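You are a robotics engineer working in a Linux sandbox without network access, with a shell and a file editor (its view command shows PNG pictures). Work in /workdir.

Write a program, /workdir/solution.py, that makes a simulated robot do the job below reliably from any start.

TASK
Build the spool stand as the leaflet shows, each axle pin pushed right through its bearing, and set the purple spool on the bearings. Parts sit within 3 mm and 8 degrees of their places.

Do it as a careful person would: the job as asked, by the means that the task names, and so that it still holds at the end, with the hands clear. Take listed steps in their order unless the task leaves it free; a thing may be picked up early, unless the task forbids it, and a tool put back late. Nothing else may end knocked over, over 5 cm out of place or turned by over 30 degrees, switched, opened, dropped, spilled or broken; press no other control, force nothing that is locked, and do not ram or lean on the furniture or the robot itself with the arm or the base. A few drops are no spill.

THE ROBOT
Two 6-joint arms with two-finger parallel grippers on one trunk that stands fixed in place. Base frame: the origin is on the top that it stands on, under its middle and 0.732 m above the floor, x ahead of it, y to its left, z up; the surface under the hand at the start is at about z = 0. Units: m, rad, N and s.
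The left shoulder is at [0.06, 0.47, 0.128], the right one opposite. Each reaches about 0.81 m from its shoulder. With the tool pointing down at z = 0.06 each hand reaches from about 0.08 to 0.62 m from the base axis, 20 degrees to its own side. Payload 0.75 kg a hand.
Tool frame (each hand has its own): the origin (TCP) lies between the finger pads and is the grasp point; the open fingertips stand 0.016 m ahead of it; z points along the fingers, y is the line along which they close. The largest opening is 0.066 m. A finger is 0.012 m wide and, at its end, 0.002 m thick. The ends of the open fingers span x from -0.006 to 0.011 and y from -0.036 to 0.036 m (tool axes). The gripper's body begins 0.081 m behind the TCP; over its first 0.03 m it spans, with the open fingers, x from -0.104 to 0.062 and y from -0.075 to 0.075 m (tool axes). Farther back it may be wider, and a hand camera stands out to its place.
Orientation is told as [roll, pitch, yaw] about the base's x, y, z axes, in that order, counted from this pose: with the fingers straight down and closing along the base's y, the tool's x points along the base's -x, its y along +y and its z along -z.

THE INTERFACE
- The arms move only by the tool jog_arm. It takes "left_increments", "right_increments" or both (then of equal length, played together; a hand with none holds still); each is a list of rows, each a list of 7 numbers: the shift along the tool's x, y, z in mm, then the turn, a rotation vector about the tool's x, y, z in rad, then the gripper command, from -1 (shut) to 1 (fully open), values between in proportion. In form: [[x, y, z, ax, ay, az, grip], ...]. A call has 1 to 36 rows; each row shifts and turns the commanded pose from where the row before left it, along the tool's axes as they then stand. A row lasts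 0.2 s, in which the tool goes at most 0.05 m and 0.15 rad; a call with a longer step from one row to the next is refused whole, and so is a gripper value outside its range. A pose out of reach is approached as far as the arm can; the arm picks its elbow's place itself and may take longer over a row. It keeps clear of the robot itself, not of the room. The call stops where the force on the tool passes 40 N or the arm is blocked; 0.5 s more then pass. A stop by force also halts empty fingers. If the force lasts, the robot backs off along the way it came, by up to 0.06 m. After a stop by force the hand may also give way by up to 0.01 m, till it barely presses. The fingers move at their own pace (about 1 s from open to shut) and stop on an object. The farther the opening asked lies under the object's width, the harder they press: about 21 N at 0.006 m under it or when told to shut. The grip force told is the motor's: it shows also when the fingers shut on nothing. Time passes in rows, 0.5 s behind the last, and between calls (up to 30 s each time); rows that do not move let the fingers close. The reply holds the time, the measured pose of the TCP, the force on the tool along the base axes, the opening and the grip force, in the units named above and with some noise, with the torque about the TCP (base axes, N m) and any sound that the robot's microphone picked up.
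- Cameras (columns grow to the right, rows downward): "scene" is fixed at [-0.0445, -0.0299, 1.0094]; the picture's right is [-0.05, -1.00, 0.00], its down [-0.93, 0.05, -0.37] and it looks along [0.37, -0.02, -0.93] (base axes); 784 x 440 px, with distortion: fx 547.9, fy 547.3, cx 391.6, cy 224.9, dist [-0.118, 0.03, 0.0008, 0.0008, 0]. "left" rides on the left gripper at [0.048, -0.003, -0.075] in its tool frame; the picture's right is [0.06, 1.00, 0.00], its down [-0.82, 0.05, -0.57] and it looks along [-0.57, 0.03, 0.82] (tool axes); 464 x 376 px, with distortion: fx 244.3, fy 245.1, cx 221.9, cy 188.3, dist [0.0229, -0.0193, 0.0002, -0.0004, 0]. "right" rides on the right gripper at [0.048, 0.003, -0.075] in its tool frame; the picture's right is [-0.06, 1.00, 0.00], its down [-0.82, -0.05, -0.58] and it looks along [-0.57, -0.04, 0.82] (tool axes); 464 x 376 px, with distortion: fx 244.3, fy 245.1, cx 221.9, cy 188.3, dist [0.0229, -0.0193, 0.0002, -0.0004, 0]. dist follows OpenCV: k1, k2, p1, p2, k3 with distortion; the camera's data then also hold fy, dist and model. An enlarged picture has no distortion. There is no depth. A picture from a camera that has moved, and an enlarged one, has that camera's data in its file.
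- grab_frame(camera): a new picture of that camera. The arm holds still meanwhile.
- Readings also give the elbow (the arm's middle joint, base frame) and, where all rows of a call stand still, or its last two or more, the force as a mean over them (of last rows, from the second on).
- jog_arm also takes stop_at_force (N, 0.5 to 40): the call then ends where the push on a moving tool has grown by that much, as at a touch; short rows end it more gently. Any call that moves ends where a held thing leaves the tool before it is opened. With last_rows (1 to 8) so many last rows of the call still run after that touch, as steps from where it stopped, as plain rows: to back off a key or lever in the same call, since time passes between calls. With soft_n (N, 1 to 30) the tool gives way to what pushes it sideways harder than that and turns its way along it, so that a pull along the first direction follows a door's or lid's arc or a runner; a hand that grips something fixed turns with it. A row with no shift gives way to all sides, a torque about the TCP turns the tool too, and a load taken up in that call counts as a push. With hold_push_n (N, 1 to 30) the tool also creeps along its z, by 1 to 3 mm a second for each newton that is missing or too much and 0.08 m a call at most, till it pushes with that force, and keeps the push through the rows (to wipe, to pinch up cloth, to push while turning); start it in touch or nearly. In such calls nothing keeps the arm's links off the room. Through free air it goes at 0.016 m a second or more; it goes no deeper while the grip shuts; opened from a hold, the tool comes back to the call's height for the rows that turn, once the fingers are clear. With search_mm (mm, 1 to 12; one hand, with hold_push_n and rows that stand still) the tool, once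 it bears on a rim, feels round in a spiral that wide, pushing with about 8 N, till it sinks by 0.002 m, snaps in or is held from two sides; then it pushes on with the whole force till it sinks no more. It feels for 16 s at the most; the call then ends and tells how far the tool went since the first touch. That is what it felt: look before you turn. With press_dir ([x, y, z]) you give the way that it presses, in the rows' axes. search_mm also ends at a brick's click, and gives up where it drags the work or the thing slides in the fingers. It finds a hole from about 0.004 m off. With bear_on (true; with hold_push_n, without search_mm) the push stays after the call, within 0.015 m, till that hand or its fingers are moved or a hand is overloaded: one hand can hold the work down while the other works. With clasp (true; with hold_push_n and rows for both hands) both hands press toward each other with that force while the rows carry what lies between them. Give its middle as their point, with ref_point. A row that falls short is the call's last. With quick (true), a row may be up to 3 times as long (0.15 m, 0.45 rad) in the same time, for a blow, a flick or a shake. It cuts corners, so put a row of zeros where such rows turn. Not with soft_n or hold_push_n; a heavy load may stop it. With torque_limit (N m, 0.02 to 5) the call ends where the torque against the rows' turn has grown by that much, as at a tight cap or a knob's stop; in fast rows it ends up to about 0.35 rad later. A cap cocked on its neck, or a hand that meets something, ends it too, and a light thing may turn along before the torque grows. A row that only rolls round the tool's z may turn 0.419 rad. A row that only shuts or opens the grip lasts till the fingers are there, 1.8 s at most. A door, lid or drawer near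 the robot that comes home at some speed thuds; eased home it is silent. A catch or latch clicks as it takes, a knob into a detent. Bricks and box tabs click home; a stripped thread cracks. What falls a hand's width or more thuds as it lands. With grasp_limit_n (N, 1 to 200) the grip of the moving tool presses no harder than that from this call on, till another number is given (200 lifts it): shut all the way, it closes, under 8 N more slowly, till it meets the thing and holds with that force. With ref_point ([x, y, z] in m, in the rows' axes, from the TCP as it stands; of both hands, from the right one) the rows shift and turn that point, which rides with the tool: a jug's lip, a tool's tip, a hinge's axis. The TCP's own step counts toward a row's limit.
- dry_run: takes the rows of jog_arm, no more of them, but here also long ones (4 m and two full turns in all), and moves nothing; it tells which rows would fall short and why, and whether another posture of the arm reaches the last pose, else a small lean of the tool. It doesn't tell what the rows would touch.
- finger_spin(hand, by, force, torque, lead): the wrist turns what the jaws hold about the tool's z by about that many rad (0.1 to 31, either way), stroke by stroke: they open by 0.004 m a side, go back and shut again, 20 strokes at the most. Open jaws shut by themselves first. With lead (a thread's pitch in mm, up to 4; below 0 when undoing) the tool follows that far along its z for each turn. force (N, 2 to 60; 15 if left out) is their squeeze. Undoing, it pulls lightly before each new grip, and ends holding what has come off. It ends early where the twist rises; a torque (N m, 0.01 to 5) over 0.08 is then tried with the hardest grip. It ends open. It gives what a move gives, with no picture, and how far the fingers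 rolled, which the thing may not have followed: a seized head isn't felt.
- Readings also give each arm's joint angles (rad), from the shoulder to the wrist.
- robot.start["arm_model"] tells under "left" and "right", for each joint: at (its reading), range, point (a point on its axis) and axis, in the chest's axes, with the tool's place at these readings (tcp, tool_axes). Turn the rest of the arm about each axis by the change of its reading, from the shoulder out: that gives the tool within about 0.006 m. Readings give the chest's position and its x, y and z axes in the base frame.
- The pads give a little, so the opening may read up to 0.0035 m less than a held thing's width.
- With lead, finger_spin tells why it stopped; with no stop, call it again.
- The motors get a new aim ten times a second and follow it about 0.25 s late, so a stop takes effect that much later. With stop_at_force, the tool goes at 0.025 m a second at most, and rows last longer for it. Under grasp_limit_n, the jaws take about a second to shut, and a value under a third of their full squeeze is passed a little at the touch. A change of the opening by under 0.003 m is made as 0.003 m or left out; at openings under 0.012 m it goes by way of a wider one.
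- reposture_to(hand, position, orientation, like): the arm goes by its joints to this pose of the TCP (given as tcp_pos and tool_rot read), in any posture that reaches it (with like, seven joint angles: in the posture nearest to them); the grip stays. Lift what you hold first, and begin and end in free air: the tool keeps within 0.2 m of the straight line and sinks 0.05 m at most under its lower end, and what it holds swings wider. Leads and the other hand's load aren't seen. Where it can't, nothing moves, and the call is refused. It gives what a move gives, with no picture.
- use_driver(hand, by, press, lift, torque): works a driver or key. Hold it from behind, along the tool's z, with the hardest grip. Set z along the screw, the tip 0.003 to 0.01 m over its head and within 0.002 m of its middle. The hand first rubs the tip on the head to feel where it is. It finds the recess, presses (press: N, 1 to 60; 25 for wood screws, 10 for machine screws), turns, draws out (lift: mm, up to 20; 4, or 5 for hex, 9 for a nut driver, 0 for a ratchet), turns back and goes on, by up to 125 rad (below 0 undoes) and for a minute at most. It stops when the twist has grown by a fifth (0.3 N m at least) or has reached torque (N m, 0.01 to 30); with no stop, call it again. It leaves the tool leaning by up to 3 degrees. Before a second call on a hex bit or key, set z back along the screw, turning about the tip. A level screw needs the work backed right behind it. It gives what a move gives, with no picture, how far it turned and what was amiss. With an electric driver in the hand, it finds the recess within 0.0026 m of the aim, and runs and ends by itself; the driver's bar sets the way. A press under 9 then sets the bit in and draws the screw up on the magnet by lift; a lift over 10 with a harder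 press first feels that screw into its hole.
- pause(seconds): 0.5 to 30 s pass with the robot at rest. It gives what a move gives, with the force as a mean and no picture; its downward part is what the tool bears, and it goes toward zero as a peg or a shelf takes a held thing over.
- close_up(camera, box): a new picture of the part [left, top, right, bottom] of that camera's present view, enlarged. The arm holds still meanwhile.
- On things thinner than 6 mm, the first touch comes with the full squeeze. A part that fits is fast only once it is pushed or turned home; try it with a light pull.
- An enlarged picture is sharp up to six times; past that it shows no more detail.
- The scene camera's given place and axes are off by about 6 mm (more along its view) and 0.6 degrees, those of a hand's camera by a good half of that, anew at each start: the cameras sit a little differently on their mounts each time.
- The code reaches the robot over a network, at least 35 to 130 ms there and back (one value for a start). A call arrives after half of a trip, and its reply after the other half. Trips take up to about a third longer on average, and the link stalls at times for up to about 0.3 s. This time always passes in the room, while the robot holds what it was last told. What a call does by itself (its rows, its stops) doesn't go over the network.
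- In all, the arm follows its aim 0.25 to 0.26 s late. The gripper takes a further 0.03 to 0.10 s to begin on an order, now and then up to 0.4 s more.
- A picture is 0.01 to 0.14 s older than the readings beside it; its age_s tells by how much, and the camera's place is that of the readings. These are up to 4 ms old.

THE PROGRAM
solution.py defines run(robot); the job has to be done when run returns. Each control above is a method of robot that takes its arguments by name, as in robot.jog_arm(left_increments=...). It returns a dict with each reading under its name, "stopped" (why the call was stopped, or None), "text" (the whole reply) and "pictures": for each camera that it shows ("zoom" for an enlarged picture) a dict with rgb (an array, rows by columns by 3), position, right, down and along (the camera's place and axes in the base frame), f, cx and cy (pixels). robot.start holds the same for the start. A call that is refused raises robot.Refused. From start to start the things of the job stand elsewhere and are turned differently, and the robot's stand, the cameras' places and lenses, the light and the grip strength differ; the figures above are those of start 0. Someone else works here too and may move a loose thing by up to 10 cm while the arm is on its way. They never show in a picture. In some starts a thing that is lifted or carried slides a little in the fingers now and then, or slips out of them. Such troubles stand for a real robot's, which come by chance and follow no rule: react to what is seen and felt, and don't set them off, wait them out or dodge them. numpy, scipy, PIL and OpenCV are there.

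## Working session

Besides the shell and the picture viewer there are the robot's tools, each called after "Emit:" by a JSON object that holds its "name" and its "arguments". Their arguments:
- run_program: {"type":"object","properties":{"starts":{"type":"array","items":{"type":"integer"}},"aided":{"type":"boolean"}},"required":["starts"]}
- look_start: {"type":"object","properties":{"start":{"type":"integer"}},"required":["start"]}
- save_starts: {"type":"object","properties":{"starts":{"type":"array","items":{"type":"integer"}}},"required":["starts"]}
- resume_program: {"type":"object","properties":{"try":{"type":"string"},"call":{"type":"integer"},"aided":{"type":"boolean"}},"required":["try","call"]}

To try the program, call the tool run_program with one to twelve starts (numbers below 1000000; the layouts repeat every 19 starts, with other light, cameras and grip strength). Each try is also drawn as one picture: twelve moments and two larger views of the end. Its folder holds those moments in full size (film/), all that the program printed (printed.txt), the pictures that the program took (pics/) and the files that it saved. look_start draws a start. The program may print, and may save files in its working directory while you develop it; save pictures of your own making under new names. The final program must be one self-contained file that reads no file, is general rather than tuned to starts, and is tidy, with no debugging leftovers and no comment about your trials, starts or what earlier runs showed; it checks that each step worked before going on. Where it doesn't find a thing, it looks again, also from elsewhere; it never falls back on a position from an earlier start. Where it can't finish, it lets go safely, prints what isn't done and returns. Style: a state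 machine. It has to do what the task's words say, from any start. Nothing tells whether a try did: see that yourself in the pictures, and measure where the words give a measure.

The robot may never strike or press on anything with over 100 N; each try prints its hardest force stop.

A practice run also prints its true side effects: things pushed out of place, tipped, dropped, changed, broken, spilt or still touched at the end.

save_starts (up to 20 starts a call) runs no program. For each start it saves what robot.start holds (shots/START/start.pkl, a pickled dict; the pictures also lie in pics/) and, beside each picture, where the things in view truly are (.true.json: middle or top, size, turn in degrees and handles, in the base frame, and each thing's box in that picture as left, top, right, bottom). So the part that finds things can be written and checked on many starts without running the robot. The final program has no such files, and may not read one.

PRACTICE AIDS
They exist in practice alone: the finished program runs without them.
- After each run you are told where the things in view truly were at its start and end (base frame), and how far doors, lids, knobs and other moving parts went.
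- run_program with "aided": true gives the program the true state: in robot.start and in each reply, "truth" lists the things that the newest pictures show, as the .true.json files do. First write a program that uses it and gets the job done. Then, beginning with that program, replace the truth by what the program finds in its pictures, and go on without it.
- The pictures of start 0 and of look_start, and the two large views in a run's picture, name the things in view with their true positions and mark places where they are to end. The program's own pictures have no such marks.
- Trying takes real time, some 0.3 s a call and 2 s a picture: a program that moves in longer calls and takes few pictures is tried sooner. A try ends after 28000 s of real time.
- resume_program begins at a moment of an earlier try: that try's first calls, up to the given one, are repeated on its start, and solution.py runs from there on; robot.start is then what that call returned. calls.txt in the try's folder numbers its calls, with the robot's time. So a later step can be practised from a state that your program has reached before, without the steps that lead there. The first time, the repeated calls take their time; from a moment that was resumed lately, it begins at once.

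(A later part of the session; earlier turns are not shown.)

View /tmp/a.png

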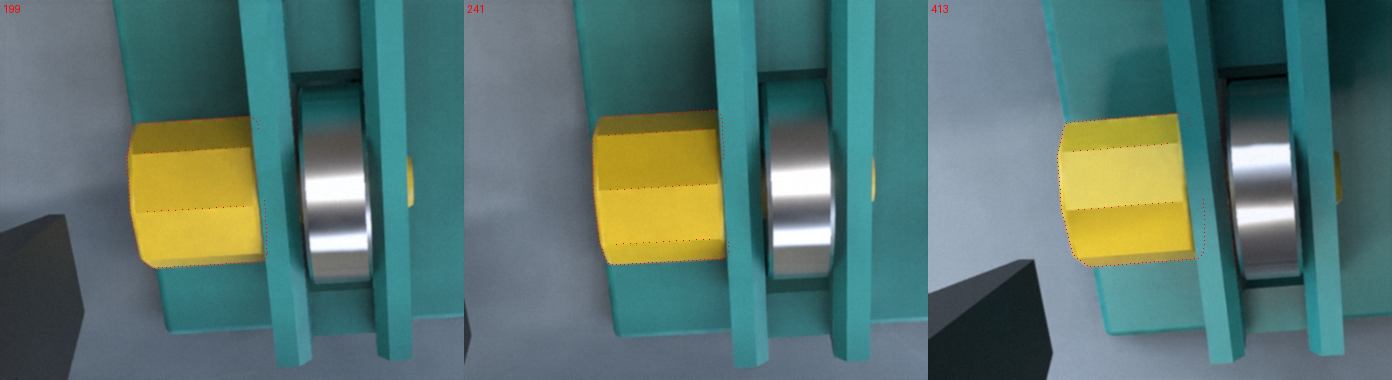

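```bash
cd /workdir; ls; ls dev; wc -l dev/src/*; cat dev/mk.sh; cat dev/dbg.py; cat dev/rec.py; cat dev/tr.sh; cat dev/ed.py
```

```text
__pycache__
dev
pics
runs
shots
solution.py
start0
an_cal.py
an_cal2.py
an_db.py
basefit.py
calls.py
ck.py
core.py
dbg.py
ed.py
fit0.py
fitfing.py
kin.py
layouts.py
ld.py
lib0.py
mk.sh
mont.py
ov.py
p_com.py
p_fing.py
p_t1.py
p_t2.py
p_t3.py
p_t4.py
pc.py
pins.sh
reach.py
rec.py
shapefit.py
src
src_old
t_scene.py
tr.sh
viz.py
   98 dev/src/a_geom.py
  348 dev/src/b_vision.py
  197 dev/src/b_wshapes.py
  220 dev/src/c_arm.py
   84 dev/src/d_hand.py
   95 dev/src/e_room.py
  731 dev/src/f_job.py
 1773 total
#!/bin/bash
# mk.sh probe.py : sources + recorder + probe -> solution.py
cd /workdir; cat $(ls dev/src/*.py | grep -v "${2:-NONE}") dev/rec.py $1 > solution.py; python3 -m py_compile solution.py

# ======== dev tracing
import functools as _ft, traceback as _tb, os as _os
_LOG=open('trace.txt','w');_R=[None]
def tw(T): return (to_twist(T)*[1,1,1,57.3,57.3,57.3]).round(1)
def log(*a): print(_R[0].n,*a,file=_LOG,flush=True)
_NM={id(STAND):'stand',id(PIN):'pin',id(PIN_HEAD):'head',id(BEARING):'bearing',id(SPOOL):'spool'}
def _wrap(cls,name,after):
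    f=getattr(cls,name)
    @_ft.wraps(f)
    def g(self,*a,**k):
        r=f(self,*a,**k);after(self,r,*a,**k);return r
    setattr(cls,name,g)
_FITS=[]
def _find(s,r,shape,place,*a,**k):
    log('   find',_NM.get(id(shape),'?'),round(float(r.support),2),r.count,'at',tw(r.place),'moved',tw(inv(place)@r.place))
    _FITS.append((_R[0].n,_NM.get(id(shape),'?'),r.pose,s.camera,s.blockers))
_wrap(Look,'find',_find)
_wrap(Look,'spot',lambda s,r,shape,*a,**k: log('   spot',_NM[id(shape)],[(*p[:3,3].round().astype(int).tolist(),'up' if abs(p[2,1])>.7 else round(np.degrees(heading(p)))) for p in r]) if shape not in(STAND,SPOOL) or not r else None)
_wrap(Drive,'settle',lambda s,r,t,*a,**k: log('   settle',r,(gap(s.tip(),t)*[1,1,1,57,57,57]).round(1),'q',s.q))
_wrap(Drive,'bear_down',lambda s,r,f: log('   bear',s.force,tw(s.tip())[:3],_R[0].last['text'][-150:].replace('\n',' ')))
_wrap(Drive,'grip',lambda s,r,o: log('   grip',round(o),'->',round(s.width,1)))
_wrap(Drive,'go',lambda s,r,t,*a,**k: log('   go',(gap(s.tip(),t)*[1,1,1,57,57,57]).round(1),'w',round(s.width,1),s.force) if not k.get('free',True) else None)
_wrap(Hand,'find_fingers',lambda s,r,v: log('   fingers',r,tw(inv(FINGERTIP)@s.mount@s.tip_in_camera)))
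_wrap(Crew,'calibrate',lambda s,r,h: log('  calibrated',h.name,(h.state[:6]*1e3).round(),tw(h.stand)))
_wrap(Crew,'find_cradle',lambda s,r,h: log('  cradle',tw(inv(s.room.stand.place)@r)))
_wrap(Job,'see_pin_and_stand',lambda s,r,h: log('  pin in hand',tw(inv(h.held))[:3],'tip at hole',apply(inv(r)@h.tip()@h.held,[0,SHAFT_LENGTH,0]).round(1),tw(inv(r)@h.tip()@h.held)[3:]))
_wrap(Crew,'find_rack',lambda s,r: log('  rack',r))
def _trace(name):
    f=globals()[name]
    def g(*a,**k):
        r=f(*a,**k);log('  ',name,r[0] if isinstance(r,tuple) else r,np.round(getattr(a[0],'shares',0),2));return r
    globals()[name]=g
for _n in('shows_seated_bearing','find_chocks','find_board'): _trace(_n)
import io as _io,types as _ty
_CK={}
class _P(_pk.Pickler):
    def persistent_id(s,o):
        if isinstance(o,Rec): return ('robot',)
        if isinstance(o,np.ndarray): return ('none',) if o.size>100000 else None
        if isinstance(o,_ty.FunctionType) and o.__name__=='<lambda>': return ('none',)
        if isinstance(o,_ty.MethodType): return ('method',o.__name__)
        if isinstance(o,type) and o.__name__=='Refused': return ('refused',)
        if isinstance(o,(type,Shape)):
            for k,v in globals().items():
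                if v is o: return ('g',k)
def _checkpoint(job,name):
    b=_io.BytesIO();_P(b).dump(job.__dict__);_CK.setdefault(_R[0].n,(name,b.getvalue()))
def restore(robot,run,call):
    import glob
    name,b=_pk.load(open(glob.glob(f'/workdir/runs/{run}')[0]+'/ck.pkl','rb'))[call];job=Job.__new__(Job)
    class U(_pk.Unpickler):
        def persistent_load(s,p): return {'robot':lambda:robot,'none':lambda:None,'method':lambda:getattr(job,p[1]),'refused':lambda:robot.Refused,'g':lambda:globals()[p[1]]}[p[0]]()
    job.__dict__.update(U(_io.BytesIO(b)).load());robot.n=call
    return job,getattr(job,name)
def _state(name):
    f=getattr(Job,name)
    @_ft.wraps(f)
    def g(self):
        log(name.upper(),self.hand and self.hand.name,'t',_R[0].last.get('t',''))
        _checkpoint(self,name)
        try: return f(self)
        except Exception as e: log('  !!',repr(e));raise
    setattr(Job,name,g)
for _n in 'survey get_bearings search choose assign square_pin put_back locate grasp park_spool seat_bearing check_bearing relay_pin insert_pin press_pin hold_stand check_pin set_spool check_spool recover topple_pin inspect finish'.split():
    if hasattr(Job,_n): _state(_n)
def run(robot):
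    robot=_R[0]=Rec(robot)
    try: main(robot)
    except Exception: log(_tb.format_exc());print(_tb.format_exc()[-900:])
    finally: robot.save();_pk.dump(_CK,open('ck.pkl','wb'));_pk.dump(_FITS,open('fits.pkl','wb'));print('calls',robot.n)
def main(robot):
    Job.MOST_TROUBLES=4;job=Job(robot);job.run(job.survey)

# ======== dev recorder
import pickle as _pk, time as _tm
np.set_printoptions(precision=2,suppress=True,linewidth=170)
class Rec:
    def __init__(s,robot):
        s._r=robot;s.start=robot.start;s.Refused=robot.Refused;s.log=[];s.n=0;s.last=robot.start
    def __getattr__(s,k):
        f=getattr(s._r,k)
        def g(**kw):
            r=f(**kw);s.n+=1
            d={a:b for a,b in r.items() if a!='pictures'}
            d['pictures']={c:{a:b for a,b in p.items() if a!='rgb'} for c,p in r.get('pictures',{}).items()}
            s.log.append((s.n,k,kw,d));s.last=r
            return r
        return g
    def save(s):
        _pk.dump((dict(s.start,pictures={c:{a:b for a,b in p.items() if a!='rgb'} for c,p in s.start['pictures'].items()}),s.log),open('rec.pkl','wb'))
#!/bin/bash
# tr.sh run_dir [from_call] [to_call]: compact trace
awk -v a=${2:-0} -v b=${3:-99999} '$1+0>=a && $1+0<=b' /workdir/runs/$1*/trace.txt | grep -v "find spool 0.9[0-9]* [0-9][0-9] \|find stand [01].[0-9]* [0-9][0-9] \|spot stand \[\]\|spot spool \[\]\|spot bearing \[\]\|spot pin \[\]\| CHOOSE\| ASSIGN" | sed 's/  */ /g; s/\[ /[/g; s/\. /  /g;s/  */ /g' | cut -c1-170
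V='/workdir/dev/src/b_vision.py';S='/workdir/dev/src/b_wshapes.py';J='/workdir/dev/src/f_job.py';R='/workdir/dev/src/e_room.py';A='/workdir/dev/src/c_arm.py';H='/workdir/dev/src/d_hand.py';G='/workdir/dev/src/a_geom.py';D='/workdir/dev/dbg.py'
def sub(f,a,b,n=1):
    s=open(f).read();assert s.count(a)>=1,(f,a);assert n==0 or s.count(a)==n,(a,s.count(a));open(f,'w').write(s.replace(a,b))
def method(f,name,new,indent=4):
    """replace a whole def (to the next def/class at same or lower indent)"""
    import re
    s=open(f).read();pad=' '*indent
    m=re.search(r'^%sdef %s\(.*?(?=^\n+(?: {0,%d})(?:def |class |@|# ----|[A-Z_]+ = )|\Z)'%(pad,name,indent),s,re.S|re.M);assert m,name
    open(f,'w').write(s[:m.start()]+new.strip('\n')+'\n'+s[m.end():])
```

```bash
cd /workdir; cat dev/src/f_job.py
```

```text
# ---------------------------------------------------------------- ways to look at things and to hold them

PIN_GRIPS = [shift(0, y, z) @ posture(-90, lean) for lean, y, z in ((20, -9.5, -3), (0, -9.5, -3), (-15, -11, -1.5))]
PIN_START = SHAFT_LENGTH + 3
PIN_HOVER = shift(0, -PIN_START - 5, 2)
LEANS = (0, -10, 10, -20, 20, -30, 30, -40, 40)
STAND_REACHES = [10, 7, 5, 3, 3, 2, 1.2, 1.0]


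def sights(point, facings, leans, distances, ahead=0):
    """Fingertip poses from which the hand's camera sees a point that lies so far along the fingers and so far ahead."""
    return [shift(*point) @ posture(facing, lean) @ shift(ahead, 0, -distance)
            for distance in distances for lean in leans for facing in facings]


def close_sights(thing, aside=0):
    """Poses for a close look at a thing; with aside, from that many degrees farther round it and from farther off."""
    facing, leans, distance, ahead = {PIN: (-90, (20, 0, -20), 30, 0), BEARING: (90, (-10, 0, -25), 32, 20),
                                      SPOOL: (0, (20, 0, -20, -35), 100, 10)}[thing.shape]
    facing += np.degrees(heading(thing.place)) + aside
    return [pose for sides in ((0, 180), (45, 225, 135, 315), (90, 270)) for pose in
            sights(thing.at, np.add(facing, sides), leans, np.add(distance + 30 * bool(aside), (0, 40)), ahead)]


def grips(thing):
    """Fingertip poses to take a thing by, the best first."""
    place = thing.place
    if thing.shape is PIN:
        return [] if thing.upended else [place @ shift(0, -HEAD_LENGTH / 2, -2) @ posture(facing, lean)
                                         for lean in LEANS[:7] for facing in (-90, 90)]
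    if thing.upended:
        return [shift(*thing.at) @ shift(z=-2.5) @ posture(facing, -48) @ shift(x=-3.5) for facing in range(0, 360, 15)]
    above = 45 if thing.shape is SPOOL else 3
    return [place @ posture(facing, lean) @ shift(z=-above) for lean in LEANS for facing in (0, 180)]


def pinches(hole, gap):
    """Fingertip poses with one finger behind the head of a pin that stands out by a gap, and one behind the rail."""
    middle = hole @ shift(y=RAIL_HALF - (HEAD_LENGTH + gap) / 2)
    return [middle @ posture(facing, lean) @ shift(z=-3.2) for lean in LEANS[:7] for facing in (0, 180)]


def holds(pocket):
    """Fingertip poses, in the stand's frame, that press on the plate across from a pocket and lean away from it."""
    end, side = np.sign(pocket.seat[:2, 3])
    return [shift(-10 * end, -39 * side, PLATE_TOP + 1.5) @ turn(x=side * rad(away), y=-end * rad(along)) @ posture(-side * 90 + facing)
            for facing in (0, 30, -30, 60, -60, 90, -90) for away in (15, 25, 35) for along in (0, 15)]


def settings(place, held):
    """Fingertip poses that bring a round thing to a place, however it is turned about its axis; upright hands first."""
    poses = [place @ turn(z=flip) @ turn(y=rad(angle)) @ inv(held) for angle in range(0, 360, 5) for flip in (0, np.pi)]
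    return sorted((pose for pose in poses if pose[2, 2] < -0.65), key=lambda pose: pose[2, 2])


def over_walls(pose, width):
    """A pose in the stand's frame, raised or lowered till the fingertips are just clear of the rails."""
    lowest = apply(pose, np.vstack([finger(width, side, 1) for side in (1, -1)]))[:, 2].min()
    return shift(z=RAIL_TOP + 2.3 - lowest) @ pose


# ---------------------------------------------------------------- moving and looking

class Crew:
    """Both hands and the scene camera at work in the room, one hand at a time."""

    def __init__(self, robot):
        self.hands = [Hand(robot, name) for name in ("left", "right")]
        self.scene, self.scene_error = Camera(robot, "scene"), np.eye(4)
        self.room = Room()
        self.margin = 30

    def nearest_first(self, point):
        return sorted(self.hands, key=lambda hand: norm(hand.shoulder - point))

    def other(self, hand):
        return self.hands[1 - self.hands.index(hand)]

    def ease(self, hand, pose, skip=(), width=OPEN):
        """How well a hand can take a pose: 2 with room and reach to spare, 1 just so, 0 not at all."""
        points = hand_points(width)
        placed = apply(pose, points)
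        room = min(self.room.clearance(placed, list(skip) + [hand.thing]), placed[points[:, 2] < -80, 2].min() - BOARD_Z)
        q = hand.solve(pose, 0.1) if room > self.margin / 3 else None
        if q is None or q[2] < 0.45:
            return 0
        return 2 if room > self.margin and q[2] > 0.9 and abs(q[5]) < 2.8 else 1

    def pick(self, hand, poses, skip=(), width=OPEN):
        """The first pose that the hand takes with ease, else the first that it can take at all; or None."""
        second_best = None
        for pose in poses:
            ease = self.ease(hand, pose, skip, width)
            if ease == 2:
                return pose
            if ease and second_best is None:
                second_best = pose
        return second_best

    def need(self, hand, poses, skip=(), width=OPEN):
        pose = self.pick(hand, poses, skip, width)
        if pose is None:
            raise Trouble(f"the {hand.name} hand has no room or reach for its next step")
        return pose

    def route(self, hand, q, target, width):
        """Up, across and down to a pose, as low as the way is clear; or None."""
        points = hand_points(width)
        load = np.vstack(hand.thing.shape.placed(hand.held)) if hand.thing else points

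        def clear(pose):
            own, carried = apply(pose, points), apply(pose, load)
            return min(self.room.clearance(np.vstack([own, carried]), [hand.thing]),
                       own[:, 2].min() - PARTS_TOP, carried[:, 2].min() - FIXTURE_TOP) > self.margin

        for height in range(55, 320, 12):
            up, over = (shift(z=max(0, height - pose[2, 3])) @ pose for pose in (hand.tip(q), target))
            if clear(up) and clear(over):
                rise, above = hand.line(q, up), hand.solve(over, 0.03)
                if rise is None or above is None:
                    return None
                across, down = hand.swing(rise[-1], above), hand.line(above, target)
                if down and all(clear(hand.tip(between)) for between in across):
                    return rise + across + across[-1:] + down
        return None

    def travel(self, hand, target, opening=None):
        """Takes a hand to a pose, once the other one is out of the way or holds the stand."""
        if self.room.holder is None:
            self.rest(self.other(hand))
        self.move(hand, target, opening)

    def move(self, hand, target, opening):
        width = max(hand.width, opening or 0)
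        path = self.route(hand, hand.q, target, width)
        if path is None:
            back = self.route(hand, hand.q, self.resting_pose(hand), width)
            onward = back and self.route(hand, back[-1], target, width)
            path = onward and back + onward
        if not path:
            raise Trouble(f"no clear way for the {hand.name} hand")
        hand.follow(path, opening)

    @staticmethod
    def resting_pose(hand):
        return shift(*hand.shoulder) @ shift(220, hand.side * 20, 110) @ DOWN

    def rest(self, hand):
        if not hand.synced or norm(gap(hand.tip(), self.resting_pose(hand))[:3]) > 40:
            self.move(hand, self.resting_pose(hand), None if hand.thing else OPEN)

    def scene_look(self):
        return Look(self.scene.picture(), inv(self.scene_error) @ self.scene.first.pose)

    def look_from(self, hand, poses):
        """A look from the best of some poses, or None where none will do."""
        pose = self.pick(hand, poses)
        if pose is None:
            return None
        self.travel(hand, pose, OPEN)
        return hand.look()

    def overviews(self, aims):
        """Looks and their cameras: by the scene camera, then by the hands' at each of some points from two sides."""
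        for hand in self.hands:
            self.rest(hand)
        yield self.scene_look(), self.scene
        for aim, facing in itertools.product(aims, (90, 0)):
            hand = self.nearest_first(aim)[0]
            facings = np.degrees(heading(self.room.board)) + hand.side * (facing + np.array([0, 180, -25, 25]))
            look = self.look_from(hand, sights(aim, facings, (-10, 5, -25), (110, 160, 210), 80))
            if look:
                yield look, hand.camera

    def find_rack(self):
        """The middle of the largest dark patch on the board, which is where the bearings are kept."""
        room, points = self.room, apply(self.room.board, grid(BOARD_X - 8, BOARD_Y - 8, 4))
        for hand in self.hands:
            self.rest(hand)
        hidden_by = [solid for thing in room.things() for solid in thing.shape.placed(thing.place)]
        return best_place(correlate(darkness(self.scene_look().top_view(points, hidden_by)), np.ones((9, 41))), points)[1]

    def fit_stand(self, look, expected, hidden_by=(), sigmas=(8, 2, 0.015, 0.08)):
        """Fits the stand where it is expected, or else wherever the picture shows it."""
        def places():
            yield expected
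            for place in look.spot(STAND, self.room.level):
                yield place @ turn(z=np.pi * (np.cos(heading(place) - heading(expected)) < 0))

        for place in places():
            fit = look.find(STAND, place, resting(place, *sigmas), STAND_REACHES, 3 * sigmas[0], hidden_by)
            if fit.support > 0.7 and fit.count > 50:
                return fit
        return None

    def see_stand(self, hand, look, hidden_by=()):
        """The stand's place as this hand sees it now."""
        fit = self.fit_stand(look, self.room.stand.place, hidden_by)
        if fit is None:
            raise Trouble("the stand is not to be seen where it was")
        hand.expect_stand(fit.place, 5, 0.05)
        hand.learn(look, fit)
        self.room.stand.place = hand.stand
        return fit.place

    def calibrate(self, hand):
        """Looks at the stand from three sides, to learn where the hand and its fingertips truly are."""
        stand, side, sightings = self.room.stand, hand.side, []
        hand.forget_offsets()
        hand.expect_stand(stand.place, 15, 0.03)
        hidden_by = SPOOL.placed(self.room.spool.place) if self.room.spool else []
        for facing, lean, distance in ((90, 22, 130), (0, 0, 90), (90, 22, 60), (40, 10, 120), (-40, 0, 150), (130, 10, 150)):
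            look = self.look_from(hand, sights(stand.at, [side * facing], (lean, lean - 15, lean - 30),
                                               np.add(distance, (0, 40, 80, 120, 160)), 10))
            fit = look and self.fit_stand(look, hand.stand, hidden_by, (12, 8, 0.06, 0.1))
            if fit:
                hand.enlarge(look, STAND, fit.place, 5)
                fit = look.find(STAND, fit.place, resting(fit.place, 8, 8, 0.05, 0.1), STAND_REACHES[4:], 0, hidden_by)
                hand.learn(look, fit)
                sightings.append((look, fit))
            if len(sightings) >= 3 and hand.find_fingers([look.view for look, _ in sightings]):
                hand.forget_offsets()
                hand.expect_stand(hand.stand, 30, 0.1)
                for look, fit in sightings:
                    hand.learn(look, fit)
                return
        raise Trouble(f"the {hand.name} hand could not get its bearings from the stand")

    def find_cradle(self, hand):
        """The place between the chocks, where the spool cannot roll."""
        room, points = self.room, apply(self.room.board, grid(BOARD_X - 8, BOARD_Y - 8, 2) + [0, 0, CHOCK_TOP / 2])
        hidden_by = SPOOL.placed(room.spool.place) + STAND.placed(room.stand.place)
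        darks = [darkness(self.scene_look().top_view(points, hidden_by))]
        for back in (0, 80, -60):
            aim = apply(room.board, [0, hand.side * (0.7 * BOARD_Y + back), 0])
            look = self.look_from(hand, sights(aim, np.array([0, -30, 30, -90]) * hand.side, (25, 10, -5), (170, 200, 240)))
            if look:
                darks.append(darkness(look.top_view(points, hidden_by)))
            dark = darks[0]
            for newer in darks[1:]:
                dark = np.where(np.isnan(newer), dark, newer)
            score, point = find_chocks(dark, points)
            if score > 0.3 and len(darks) > 1:
                return shift(point[0], point[1], BOARD_Z + SPOOL_RADIUS) @ turn(z=heading(room.board))
        raise Trouble("the chocks for the spool are not to be seen")

    def free_places(self):
        """Points of the bare board, those that both hands reach best first."""
        points = apply(self.room.board, grid(BOARD_X, BOARD_Y, 4))
        bare = np.pad(darkness(self.scene_look().top_view(points))[1:-1, 1:-1] < 0.5, 1)
        wide = 4 * cv2.distanceTransform(bare.astype(np.uint8), cv2.DIST_L2, 5) > 26
        points = [point for point in points[::5, ::5][wide[::5, ::5]] if self.room.clearance(point[None]) > 36]
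        return sorted(points, key=lambda point: max(norm(point - hand.shoulder) for hand in self.hands))


# ---------------------------------------------------------------- the job

class Job(Crew):
    """The state machine: each state is a method that does one step, checks it and returns the next state."""

    MOST_TROUBLES, MOST_STEPS = 14, 260

    def __init__(self, robot):
        super().__init__(robot)
        self.refusal = robot.Refused
        self.calibrated = self.spool_seated = False
        self.hand = self.thing = self.pocket = self.goal = self.wanted = self.lost_near = self.bare = None
        self.fitter = self.pin_grip = self.hold = self.taken_at = None

    def run(self, state):
        troubles = 0
        for _ in range(self.MOST_STEPS):
            try:
                state = state()
            except (Trouble, self.refusal) as trouble:
                print(f"Trouble in {state.__name__}: {trouble}")
                state, troubles = self.recover, troubles + 1
            if state is None or troubles > self.MOST_TROUBLES:
                break
        self.finish()

    def survey(self):
        """With both hands out of the way, finds the board, the stand and the spool."""
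        room = self.room
        for hand in self.hands:
            self.rest(hand)
        look = self.scene_look()
        if room.board is None or not self.calibrated:
            clearness, board = find_board(look)
            if clearness < 0.25:
                raise Trouble("the kit board is not to be seen")
            room.board = board
        self.watch(look)
        if not room.stand:
            self.wanted = STAND
            return self.search
        return self.choose if self.calibrated else self.get_bearings

    def watch(self, look):
        """Notes the stand and the spool where a look shows them, unless that is about where they were."""
        room = self.room
        for shape, known in ((STAND, room.stand), (SPOOL, room.spool)):
            for place in look.spot(shape, room.level, 0.75 if known else 0.45)[:1]:
< truncated lines 306-435 >
...   if thing is self.room.spool:
            self.room.spool = None

    def grasp(self):
        """Takes the chosen thing and lifts it."""
        hand, thing = self.hand, self.thing
        width, opening, height = thing.handling
        poses = [thing.place @ self.pin_grip] if self.goal == self.hold_stand else grips(thing)
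        grip = self.taken_at = self.pick(hand, poses, [thing], opening)
        if grip is None:
            return self.choose
        self.travel(hand, shift(z=height) @ grip, opening)
        hand.go(grip, step=8)
        if not hand.settle(grip, [2, 1.5, 2] if thing.shape is SPOOL else [1, 1, 0.9]) and gap(hand.tip(), grip)[2] < -3:
            raise Trouble("the fingers did not get down to the part")
        hand.grip(0)
        if not -2.5 < hand.width - width < 1.5:
            self.forget(thing)
            raise Trouble(f"the fingers closed to {hand.width:.1f} mm, not to the part's {width:.0f} mm")
        x, _, z = (inv(hand.tip()) @ grip)[:3, 3]
        hand.take(thing, shift(x, 0, z) @ inv(grip) @ thing.place)
        self.room.loose = [other for other in self.room.loose if other is not thing]
        hand.go(shift(z=22) @ grip, step=8, free=False)
        return self.goal

    def let_go(self, hand, opening, rise):
        hand.take(None, None)
        hand.grip(opening)
        hand.go(shift(z=rise) @ hand.tip(), step=12)

    def put_down(self, hand, pose):
        """Sets the held thing down, with the fingertips at that pose."""
        thing, held = hand.thing, hand.held
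        self.travel(hand, shift(z=16) @ pose)
        hand.settle(shift(z=16) @ pose, [1.5, 1, 2])
        hand.go(shift(z=-1) @ pose, step=4, free=False)
        thing.place = pose @ held
        self.room.loose += [] if thing.shape is SPOOL else [thing]
        self.let_go(hand, thing.handling[1], thing.handling[2] + 3)

    def park_spool(self):
        hand, spool = self.hand, self.thing
        self.see_held_spool(hand, hand.look())
        self.put_down(hand, self.need(hand, settings(self.room.cradle, hand.held), width=SPOOL_WIDTH))
        spool.place = self.room.cradle
        return self.choose

    def see_held_spool(self, hand, look):
        fit = look.find(SPOOL, hand.tip() @ hand.held, [6, 0.7, 6, 0.02, 0.01, 0.02], [8, 5, 3, 2, 1])
        if fit.support > 0.6:
            hand.held = inv(hand.tip()) @ fit.place

    def seat_bearing(self):
        """Lowers the held bearing into its pocket and lets it drop."""
        hand, pocket, room = self.hand, self.pocket, self.room
        stand = room.stand.place
        poses = [stand @ over_walls(pose, hand.width) for pose in settings(pocket.seat, hand.held)]
        release = inv(stand) @ self.need(hand, poses, [room.stand], hand.width + 12)
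        hover = shift(z=RAIL_TOP + BEARING_RADIUS + 2 - (release @ hand.held)[2, 3]) @ release
        self.travel(hand, stand @ shift(z=5) @ hover)
        for _ in range(3):
            seen = self.see_stand(hand, hand.look(), hand.load_solids())
            if Thing(STAND, stand).strays(seen, 12, 8):
                return self.seat_bearing
            hand.go(seen @ hover)
            hand.settle(seen @ hover, [1.2, 0.5, 1], apply(inv(release), (release @ hand.held)[:3, 3] - [0, 0, 10]), seen[:3, :3])
            hand.go(seen @ release, step=4, free=False)
            if gap(hand.tip(), seen @ release)[2] > -3.5:
                self.let_go(hand, hand.width + 13, 25)
                return self.check_bearing
            hand.go(seen @ shift(z=3) @ hover, step=6, free=False)
        raise Trouble("the bearing does not go into the slot")

    def check_bearing(self):
        hand, pocket = self.hand, self.pocket
        look = hand.look()
        stand = self.see_stand(hand, look)
        hand.enlarge(look, BEARING, stand @ pocket.seat, 14)
        pocket.has_bearing = shows_seated_bearing(look, stand, pocket.seat)
        if not pocket.has_bearing:
            self.lost_near = (stand @ pocket.seat)[:3, 3]
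            raise Trouble("the bearing is not in its pocket")
        return self.choose

    def relay_pin(self):
        """Lays the held pin down where the hand that is to fit it can take it."""
        hand, fitter, grip = self.hand, self.fitter, self.pin_grip
        for least, point, rest in itertools.product((2, 1), self.bare[:30], PIN.rests[:24:2]):
            place = shift(*point) @ rest
            if self.ease(fitter, place @ grip, width=32) >= least and self.ease(hand, place @ inv(hand.held), width=32) >= least:
                self.put_down(hand, place @ inv(hand.held))
                return self.choose
        raise Trouble("no free place to pass the pin on")

    def see_pin_and_stand(self, hand):
        """Measures the held pin and the stand in one look; returns the pose of the pin's hole."""
        look = hand.look()
        hand.enlarge(look, PIN, hand.tip() @ hand.held, 8)
        fit = look.find(PIN, hand.tip() @ hand.held, [1, 3, 2, 0.08, 0.03, 0.02], [3, 2, 1, 1],
                        hidden_by=STAND.placed(self.room.stand.place)[1:])
        if fit.support < 0.6:
            raise Trouble("the pin is not in the fingers as it was taken")
        hand.held = inv(hand.tip_in_camera) @ fit.pose
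        return self.see_stand(hand, look, hand.load_solids()) @ self.pocket.hole

    def hold_stand(self):
        """The free hand presses the stand onto the board, so that the pin cannot push it along."""
        holder, room = self.other(self.hand), self.room
        stand = room.stand.place
        self.travel(holder, self.need(holder, [shift(z=45) @ stand @ self.hold], width=30), 30)
        seen = self.see_stand(holder, holder.look())
        if Thing(STAND, stand).strays(seen, 12, 8):
            return self.put_back
        holder.go(shift(z=25) @ seen @ self.hold, opening=1)
        holder.settle(shift(z=25) @ seen @ self.hold, [2, 1, 2], axes=seen[:3, :3])
        holder.go(shift(z=2) @ seen @ self.hold, step=6)
        room.holder = cKDTree(apply(holder.tip(), hand_points(0)))
        holder.bear_down(15)
        if abs(gap(holder.tip(), seen @ self.hold)[2]) > 3.5:
            raise Trouble("the fingertips do not stand on the stand's plate")
        return self.insert_pin

    def release_stand(self):
        if self.room.holder is not None:
            holder, self.room.holder = self.other(self.fitter), None
            holder.go(shift(z=10) @ holder.tip(), step=5, free=False)
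            holder.go(shift(z=35) @ holder.tip(), step=12)
            self.rest(holder)

    def insert_pin(self):
        """Lines the held pin up with its hole and pushes it in."""
        hand, pocket, room = self.hand, self.pocket, self.room
        self.travel(hand, self.need(hand, [room.stand.place @ pocket.hole @ PIN_HOVER @ inv(hand.held)], [room.stand], 24))
        seen = self.see_pin_and_stand(hand)
        for _ in range(3):
            start = seen @ shift(y=-PIN_START) @ inv(hand.held)
            hand.go(start, step=6)
            hand.settle(start, [0.6, 1.5, 0.6], apply(hand.held, [0, SHAFT_LENGTH, 0]), seen[:3, :3])
            seen = self.see_pin_and_stand(hand)
            if norm(apply(inv(seen) @ hand.tip() @ hand.held, [0, SHAFT_LENGTH, 0])[::2]) < 1.0:
                break
        pin, held = hand.thing, hand.held
        hand.take(None, None)
        pocket.has_pin = True
        hand.go(seen @ shift(y=3) @ inv(held), step=2, free=False)
        seen = self.see_stand(hand, hand.look(), PIN.placed(hand.tip() @ held)) @ pocket.hole
        if (inv(seen) @ hand.tip() @ held)[1, 3] < -8:
            hand.go(hand.tip() @ held @ shift(y=-PIN_START) @ inv(held), step=3, free=False)
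            hand.take(pin, held)
            pocket.has_pin = False
            raise Trouble("the pin does not go in")
        hand.follow([hand.q], free=False)
        self.let_go(hand, 26, 22)
        self.release_stand()
        return self.check_pin

    def check_pin(self):
        """Measures the gap between the pin's head and the wall, and how the head is turned."""
        pocket, room = self.pocket, self.room
        hole = room.stand.place @ pocket.hole
        options = ((hand, self.pick(hand, pinches(hole, 2), [room.stand], 46)) for hand in self.nearest_first(hole[:3, 3]))
        hand, pinch = next((option for option in options if option[1] is not None), (self.hand, None))
        if pinch is None:
            raise Trouble("no hand can get at the pin")
        self.hand = hand
        self.travel(hand, shift(z=24) @ pinch, 46)
        look = hand.look()
        hole = self.see_stand(hand, look, PIN.placed(hole @ shift(y=-2))[:1]) @ pocket.hole
        hand.enlarge(look, PIN, hole @ shift(y=-4), 10)
        fit = max((look.find(PIN_HEAD, hole @ turn(y=rad(roll)), [1, 8, 1, 0.03, 0.2, 0.03], [3, 2, 1, 1], 18)
                   for roll in (0, -15, 15)), key=lambda fit: fit.count)
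        off = to_twist(inv(hole) @ fit.place)
        pocket.has_pin = fit.support > 0.6 and norm(off[:3:2]) < 3.5
        pocket.pin_gap, pocket.pin_roll = -off[1], wrap(off[4], np.pi / 4)
        if not pocket.has_pin:
            self.lost_near = hole[:3, 3]
            raise Trouble("the pin is not in its hole")
        pocket.touches += 1
        if pocket.pin_gap > 1.2:
            if pocket.touches > 6:
                raise Trouble("the pin does not go home")
            return self.press_pin
        if abs(pocket.pin_roll) > rad(5) and pocket.touches < 5:
            return self.square_pin
        pocket.pin_home = True
        return self.choose

    def press_pin(self):
        """Pinches the pin home between its head and the rail, so that the stand is not pushed along."""
        hand, pocket, room = self.hand, self.pocket, self.room
        hole, opening = room.stand.place @ pocket.hole, min(2 * RAIL_HALF + HEAD_LENGTH + pocket.pin_gap + 10, OPEN)
        pinch = self.need(hand, pinches(hole, pocket.pin_gap), [room.stand], opening)
        hand.go(shift(z=14) @ pinch, step=8, opening=opening)
        hand.go(pinch, step=5)
        hand.settle(pinch, [1.2, 1.5, 0.8], axes=hole[:3, :3])
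        hand.grip(0)
        self.let_go(hand, 44, 22)
        return self.check_pin

    def square_pin(self):
        """Takes the pin's head as it is turned, and turns a flat of it to the top."""
        room, pocket, hand = self.room, self.pocket, self.hand
        hole = room.stand.place @ pocket.hole
        grip = inv(hole) @ self.need(hand, [hole @ shift(y=-1.5) @ grip for grip in PIN_GRIPS], [room.stand], 26)
        turned = turn(y=pocket.pin_roll) @ grip
        self.travel(hand, shift(z=20) @ hole @ turned, 26)
        hole = self.see_stand(hand, hand.look(), PIN.placed(hole)[:1]) @ pocket.hole
        hand.go(hole @ turned, step=6)
        hand.settle(hole @ turned, [0.8, 1, 1], axes=hole[:3, :3])
        hand.grip(0)
        hand.go(hole @ grip, step=1, free=False)
        self.let_go(hand, 26, 22)
        return self.check_pin

    def set_spool(self):
        """Sets the held spool on the bearings."""
        hand, room = self.hand, self.room
        stand = room.stand.place
        release = inv(stand) @ self.need(hand, settings(stand @ shift(z=SPOOL_Z), hand.held), width=SPOOL_WIDTH)
        aside = np.sign(apply(inv(stand), hand.shoulder)[1]) * 105
        self.travel(hand, self.need(hand, [stand @ shift(x, aside, 12) @ release for x in (-30, 0)], width=SPOOL_WIDTH))
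        look = hand.look()
        held = hand.held
        self.see_held_spool(hand, look)
        seen = self.see_stand(hand, look, hand.load_solids())
        if Thing(STAND, stand).strays(seen, 30, 10):
            return self.set_spool
        release = room.stand.place @ release @ held @ inv(hand.held)
        self.travel(hand, shift(z=13) @ release)
        hand.settle(shift(z=13) @ release, [1.5, 0.8, 1.5], apply(inv(release), (release @ hand.held)[:3, 3] - [0, 0, 65]),
                    seen[:3, :3])
        hand.go(shift(z=-2) @ release, step=3, free=False)
        if gap(hand.tip(), release)[2] < -3.5:
            raise Trouble("the spool did not get down to the bearings")
        room.spool.place = room.stand.place @ shift(z=SPOOL_Z)
        self.let_go(hand, OPEN, 45)
        return self.check_spool

    def check_spool(self):
        hand, room = self.hand, self.room
        look = self.look_from(hand, close_sights(room.spool))
        if look is None:
            raise Trouble("no way to look at the spool")
        seat = room.stand.place @ shift(z=SPOOL_Z)
        fit = look.find(SPOOL, seat, resting(seat, 5, 5, 0.04, 0.1), [8, 5, 3, 2, 1, 1], 15)
        stand = self.fit_stand(look, room.stand.place, SPOOL.placed(fit.place), (2, 2, 0.015, 0.03))
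        off = to_twist(inv(stand.place @ shift(z=SPOOL_Z) if stand else seat) @ fit.place)
        self.spool_seated = fit.support > 0.6 and np.abs(off[:3]).max() < 3 and norm(off[3::2]) < rad(5)
        if not self.spool_seated:
            raise Trouble("the spool does not sit on the bearings")
        return self.choose

    def recover(self):
        """After a trouble: up and away, then another try with what is still held, or a fresh look at everything."""
        hand = self.hand
        if self.thing:
            self.thing.failures += 1
        if hand is None:
            return self.survey
        if hand.thing and hand.width < 3:
            hand.thing.place = hand.tip() @ hand.held
            self.forget(hand.thing)
            hand.take(None, None)
        if not hand.thing and hand.opening == 0:
            hand.grip(min(hand.width + 14, OPEN))
        if hand.tip()[2, 3] < TALLEST + 20:
            hand.go(shift(z=25) @ hand.tip(), step=10, free=False)
        self.release_stand()
        if not hand.thing:
            return self.survey
        self.watch(self.scene_look())
        return self.goal if hand.thing.failures % 2 else self.put_back

    def put_back(self):
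        """Sets the held thing down where it was taken."""
        self.put_down(self.hand, self.taken_at)
        return self.survey

    def finish(self):
        """Puts back what is still held, takes the hands away and tells what is not done."""
        for hand in self.hands:
            try:
                if hand.thing:
                    self.put_back()
                self.rest(hand)
            except (Trouble, self.refusal) as trouble:
                print(f"The {hand.name} hand stays where it is: {trouble}")
        pockets = self.room.pockets
        missing = [f"{count} {name}" for name, count in (("bearing(s)", sum(not pocket.has_bearing for pocket in pockets)),
                                                         ("pin(s)", sum(not pocket.pin_home for pocket in pockets)),
                                                         ("spool", int(not self.spool_seated))) if count]
        print("Not done: " + ", ".join(missing) + " not in place." if missing else "The stand is built and the spool is on it.")


def run(robot):
    job = Job(robot)
    job.run(job.survey)
```

```bash
cd /workdir; sed -n 300,440p dev/src/f_job.py; cat dev/src/e_room.py
```

```text
    def watch(self, look):
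        """Notes the stand and the spool where a look shows them, unless that is about where they were."""
        room = self.room
        for shape, known in ((STAND, room.stand), (SPOOL, room.spool)):
            for place in look.spot(shape, room.level, 0.75 if known else 0.45)[:1]:
                place = levelled(look.find(shape, place, resting(place, 10, 1, 0.01, 0.2), [10, 7, 5, 4, 3]).place)
                if not known:
                    setattr(room, "stand" if shape is STAND else "spool", Thing(shape, place))
                elif known.strays(place, 25, 15):
                    known.place = place @ turn(z=np.pi * (np.cos(heading(place) - heading(known.place)) < 0))

    def get_bearings(self):
        """Both hands learn where they are; the scene camera's error follows from that."""
        room = self.room
        for hand in self.hands[::-1]:
            self.calibrate(hand)
        error = shift(*room.stand.at - np.mean([hand.stand[:3, 3] for hand in self.hands], axis=0))
        error[2, 3] = 0
        self.scene_error, room.board = error @ self.scene_error, inv(error) @ room.board
        for thing in room.things():
            thing.place = inv(error) @ thing.place
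        self.calibrated, self.margin = True, 10
        return self.choose

    def search(self):
        """Looks for the wanted kind of thing from one place after another: first where it is likeliest, then all over."""
        room, shape = self.room, self.wanted
        near, self.lost_near = self.find_rack() if self.lost_near is None else self.lost_near, None
        points = apply(room.board, grid(BOARD_X + 100, BOARD_Y + 100, 25).reshape(-1, 3))
        points = np.array(sorted((point for point in points if room.level(point) is not None), key=lambda point: norm(point - near)))
        all_over = sorted(apply(room.board, grid(0, 280, 140)[0]), key=lambda point: norm(point - near))
        for aims, within in (([near], points[norm(points - near, axis=1) < 100]), (all_over, points)):
            for look, camera in self.overviews(aims):
                close = within if camera is self.scene else within[norm(within - look.camera[:3, 3], axis=1) < 400]
                for part in itertools.chain([look], look.tiles(camera, close) if shape in (PIN, BEARING) else ()):
                    if shape in (STAND, SPOOL):
                        self.watch(part)
                    else:
                        for place in part.spot(shape, room.level, 0.4):
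                            room.note(shape, place)
                    if any(thing.shape is shape for thing in room.things()):
                        return self.choose if self.calibrated else self.get_bearings
        raise Trouble("a part is nowhere to be seen")

    def spool_in_the_way(self):
        room, points = self.room, hand_points(46)
        if room.cradle is not None and not room.spool.strays(room.cradle, 30, 20):
            return False
        pockets = [pocket for pocket in room.pockets if not pocket.pin_home]
        poses = [room.stand.place @ pocket.hole @ shift(z=up) @ DOWN for pocket in pockets for up in (3, 30)]
        return (any(room.spool.distance(apply(pose, points)) < 15 for pose in poses)
                or not all(self.fitting(pocket) for pocket in pockets))

    def choose(self):
        """Decides what comes next in the leaflet's order."""
        room = self.room
        if self.spool_seated:
            return None
        self.watch(self.scene_look())
        empty = [pocket for pocket in room.pockets if not pocket.has_bearing]
        unpinned = [pocket for pocket in room.pockets if not pocket.pin_home]
        if not room.spool or not unpinned:
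            self.wanted, self.goal = SPOOL, self.set_spool
        elif self.spool_in_the_way():
            self.wanted, self.goal = SPOOL, self.park_spool
            if room.cradle is None:
                room.cradle = self.find_cradle(self.nearest_first(room.spool.at)[0])
                return self.choose
        elif empty:
            self.wanted, self.goal, self.pocket = BEARING, self.seat_bearing, empty[0]
        else:
            self.wanted, self.goal, self.pocket = PIN, self.hold_stand, unpinned[0]
            if self.pocket.has_pin:
                return self.check_pin
        return self.assign if any(thing.shape is self.wanted for thing in room.things()) else self.search

    def assign(self):
        """Decides which hand takes which thing of the wanted kind, and how."""
        room = self.room
        things = sorted((thing for thing in room.things() if thing.shape is self.wanted),
                        key=lambda thing: (thing.failures, norm(thing.at - room.stand.at)))
        if self.wanted is PIN:
            fitting = self.fitting(self.pocket)
            if fitting is None:
                raise Trouble("no hand can get at the pin's hole")
            self.fitter, self.pin_grip, self.hold = fitting
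            for thing in things:
                if not thing.upended and self.ease(self.fitter, thing.place @ self.pin_grip, [thing], 32):
                    self.hand, self.thing = self.fitter, thing
                    return self.locate
            self.goal, self.bare = self.relay_pin, self.free_places()
        for thing in things:
            for hand in self.nearest_first(thing.at):
                if self.pick(hand, grips(thing), [thing], thing.handling[1]) is not None:
                    self.hand, self.thing = hand, thing
                    return self.locate
        room.loose = []
        raise Trouble("no hand can get at the next part")

    def fitting(self, pocket):
        """The hand that pushes in a pocket's pin, its grip, and the other hand's hold on the stand; or None."""
        stand, hole = self.room.stand, self.room.stand.place @ pocket.hole
        hand, holder = self.nearest_first(apply(hole, [0, -100, 0]))
        for least, grip in itertools.product((2, 1), PIN_GRIPS):
            poses = [hole @ back @ grip for back in (shift(), PIN_HOVER, shift(z=30) @ PIN_HOVER, shift(z=30))]
            if all(self.ease(hand, pose, [stand], 26) >= least for pose in poses):
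                taken = cKDTree(np.vstack([apply(pose, hand_points(26)) for pose in poses]))
                for hold in holds(pocket):
                    pose = stand.place @ hold
                    if taken.query(apply(pose, hand_points(0)))[0].min() > 30 and self.ease(holder, pose, [stand], 0) >= least:
                        return hand, grip, hold
        return None

    def locate(self):
        """Takes a close look at the chosen thing."""
        hand, thing, room = self.hand, self.thing, self.room
        shape = thing.shape
        for aside in (0, 135, 60):
            look = self.look_from(hand, close_sights(thing, aside))
            if look and shape is not SPOOL:
                look.view = look.views[0] = hand.camera.enlarged(apply(inv(look.camera), [thing.at]), 24)
            places = look.spot(shape, room.level, 0.4) if look else []
            for place in sorted(places, key=lambda place: norm(place[:3, 3] - thing.at))[:1]:
                fit = look.find(shape, place, resting(place, 4, 1, 0.01, 0.15), [6, 4, 3, 2, 1, 1] if shape is SPOOL else [3, 2, 1.5, 1, 0.7])
                if fit.support > 0.55:
                    strayed = thing.strays(fit.place, 15, 25)
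                    thing.place = fit.place if abs(fit.place[2, 1]) > 0.7 else levelled(fit.place)
                    return self.choose if strayed else self.grasp
        self.forget(thing)
        return self.choose

    def forget(self, thing):
        self.lost_near = thing.at
        self.room.loose = [other for other in self.room.loose if other is not thing]
        if thing is self.room.spool:
            self.room.spool = None

    def grasp(self):
        """Takes the chosen thing and lifts it."""
        hand, thing = self.hand, self.thing


# ---------------------------------------------------------------- what is known of the room

FIXTURE_TOP = BOARD_Z + 8
PARTS_TOP = BOARD_Z + 30
TALLEST = BOARD_Z + 2 * SPOOL_RADIUS


class Thing:
    """A thing and where it was last seen."""

    def __init__(self, shape, place):
        self.shape, self.place = shape, place
        self.failures = 0

    @property
    def at(self):
        return self.place[:3, 3]

    @property
    def upended(self):
        """Whether its axis points up."""
        return abs(self.place[2, 1]) > 0.7

    @property
    def handling(self):
        """How wide it is between the fingers, how far they open for it, and from how high they come down."""
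        if self.shape is BEARING:
            return (2 * BEARING_RADIUS, 36, 20) if self.upended else (BEARING_WIDTH, 24, 22)
        return (HEAD_WIDTH, 32, 22) if self.shape is PIN else (SPOOL_WIDTH, OPEN, 42)

    def distance(self, points):
        return self.shape.distance(apply(inv(self.place), points)).min()

    def strays(self, place, distance, angle):
        """Whether another place differs from its own by more than that."""
        along = self.place[:3, 1] @ place[:3, 1]
        return norm(place[:3, 3] - self.at) > distance or (along if self.shape is PIN else abs(along)) < np.cos(rad(angle))


class Pocket:
    """One of the four places for a bearing and its pin; the poses are in the stand's frame."""

    def __init__(self, x, side):
        self.seat = shift(x, side * RAIL_Y, AXLE_Z)
        self.hole = shift(x, side * WALL_Y, AXLE_Z) @ turn(z=np.pi * (side > 0))
        self.has_bearing = self.has_pin = self.pin_home = False
        self.pin_gap, self.pin_roll, self.touches = 0.0, 0.0, 0


class Room:
    """The board, the things on it and what the hands have to keep clear of."""

    def __init__(self):
        self.board = self.stand = self.spool = self.cradle = self.holder = None
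        self.loose = []
        self.pockets = [Pocket(x, side) for side in (-1, 1) for x in (AXLE_X, -AXLE_X)]

    def level(self, point):
        """The height of the ground at a point; None where no part is looked for, as on the leaflet."""
        x, y, _ = apply(inv(self.board), point)
        if not (-BOARD_X - 150 < x < BOARD_X + 30 and abs(y) < BOARD_Y + 150):
            return None
        return BOARD_Z if abs(x) < BOARD_X and abs(y) < BOARD_Y else 0.0

    def fitted(self):
        """The heads of the pins that are in the stand."""
        return [Thing(PIN, self.stand.place @ pocket.hole) for pocket in self.pockets if pocket.has_pin]

    def things(self):
        return [thing for thing in (self.stand, self.spool) if thing] + self.loose

    def clearance(self, points, skip=()):
        """How near points come to the robot's post, the leaflet behind the board, a thing, or a hand that holds the stand."""
        gaps = [(norm(points[:, :2] - [5, 0], axis=1) - np.where(points[:, 2] < 70, 55, 32)).min()]
        if self.board is not None:
            x, _, z = apply(inv(self.board), points).T
            gaps.append((BOARD_X + 25 + 0.36 * z - x).min())
        if self.holder is not None:
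            gaps.append(self.holder.query(points)[0].min() - 10)
        if not self.spool:
            gaps.append(points[:, 2].min() - TALLEST)
        others = self.things() + (self.fitted() if self.stand not in skip else [])
        return min(gaps + [thing.distance(points) for thing in others if thing not in skip])

    def note(self, shape, place):
        """Keeps a pin or bearing that was seen, unless it is one that is already in the stand."""
        thing = Thing(shape, place)
        for pocket in self.pockets:
            fitted, pose = (pocket.has_pin, pocket.hole) if shape is PIN else (pocket.has_bearing, pocket.seat)
            if fitted and norm((self.stand.place @ pose)[:2, 3] - thing.at[:2]) < 24:
                return None
        self.loose = [other for other in self.loose if other.shape is not shape or norm(other.at - thing.at) > 14] + [thing]
        return thing
```

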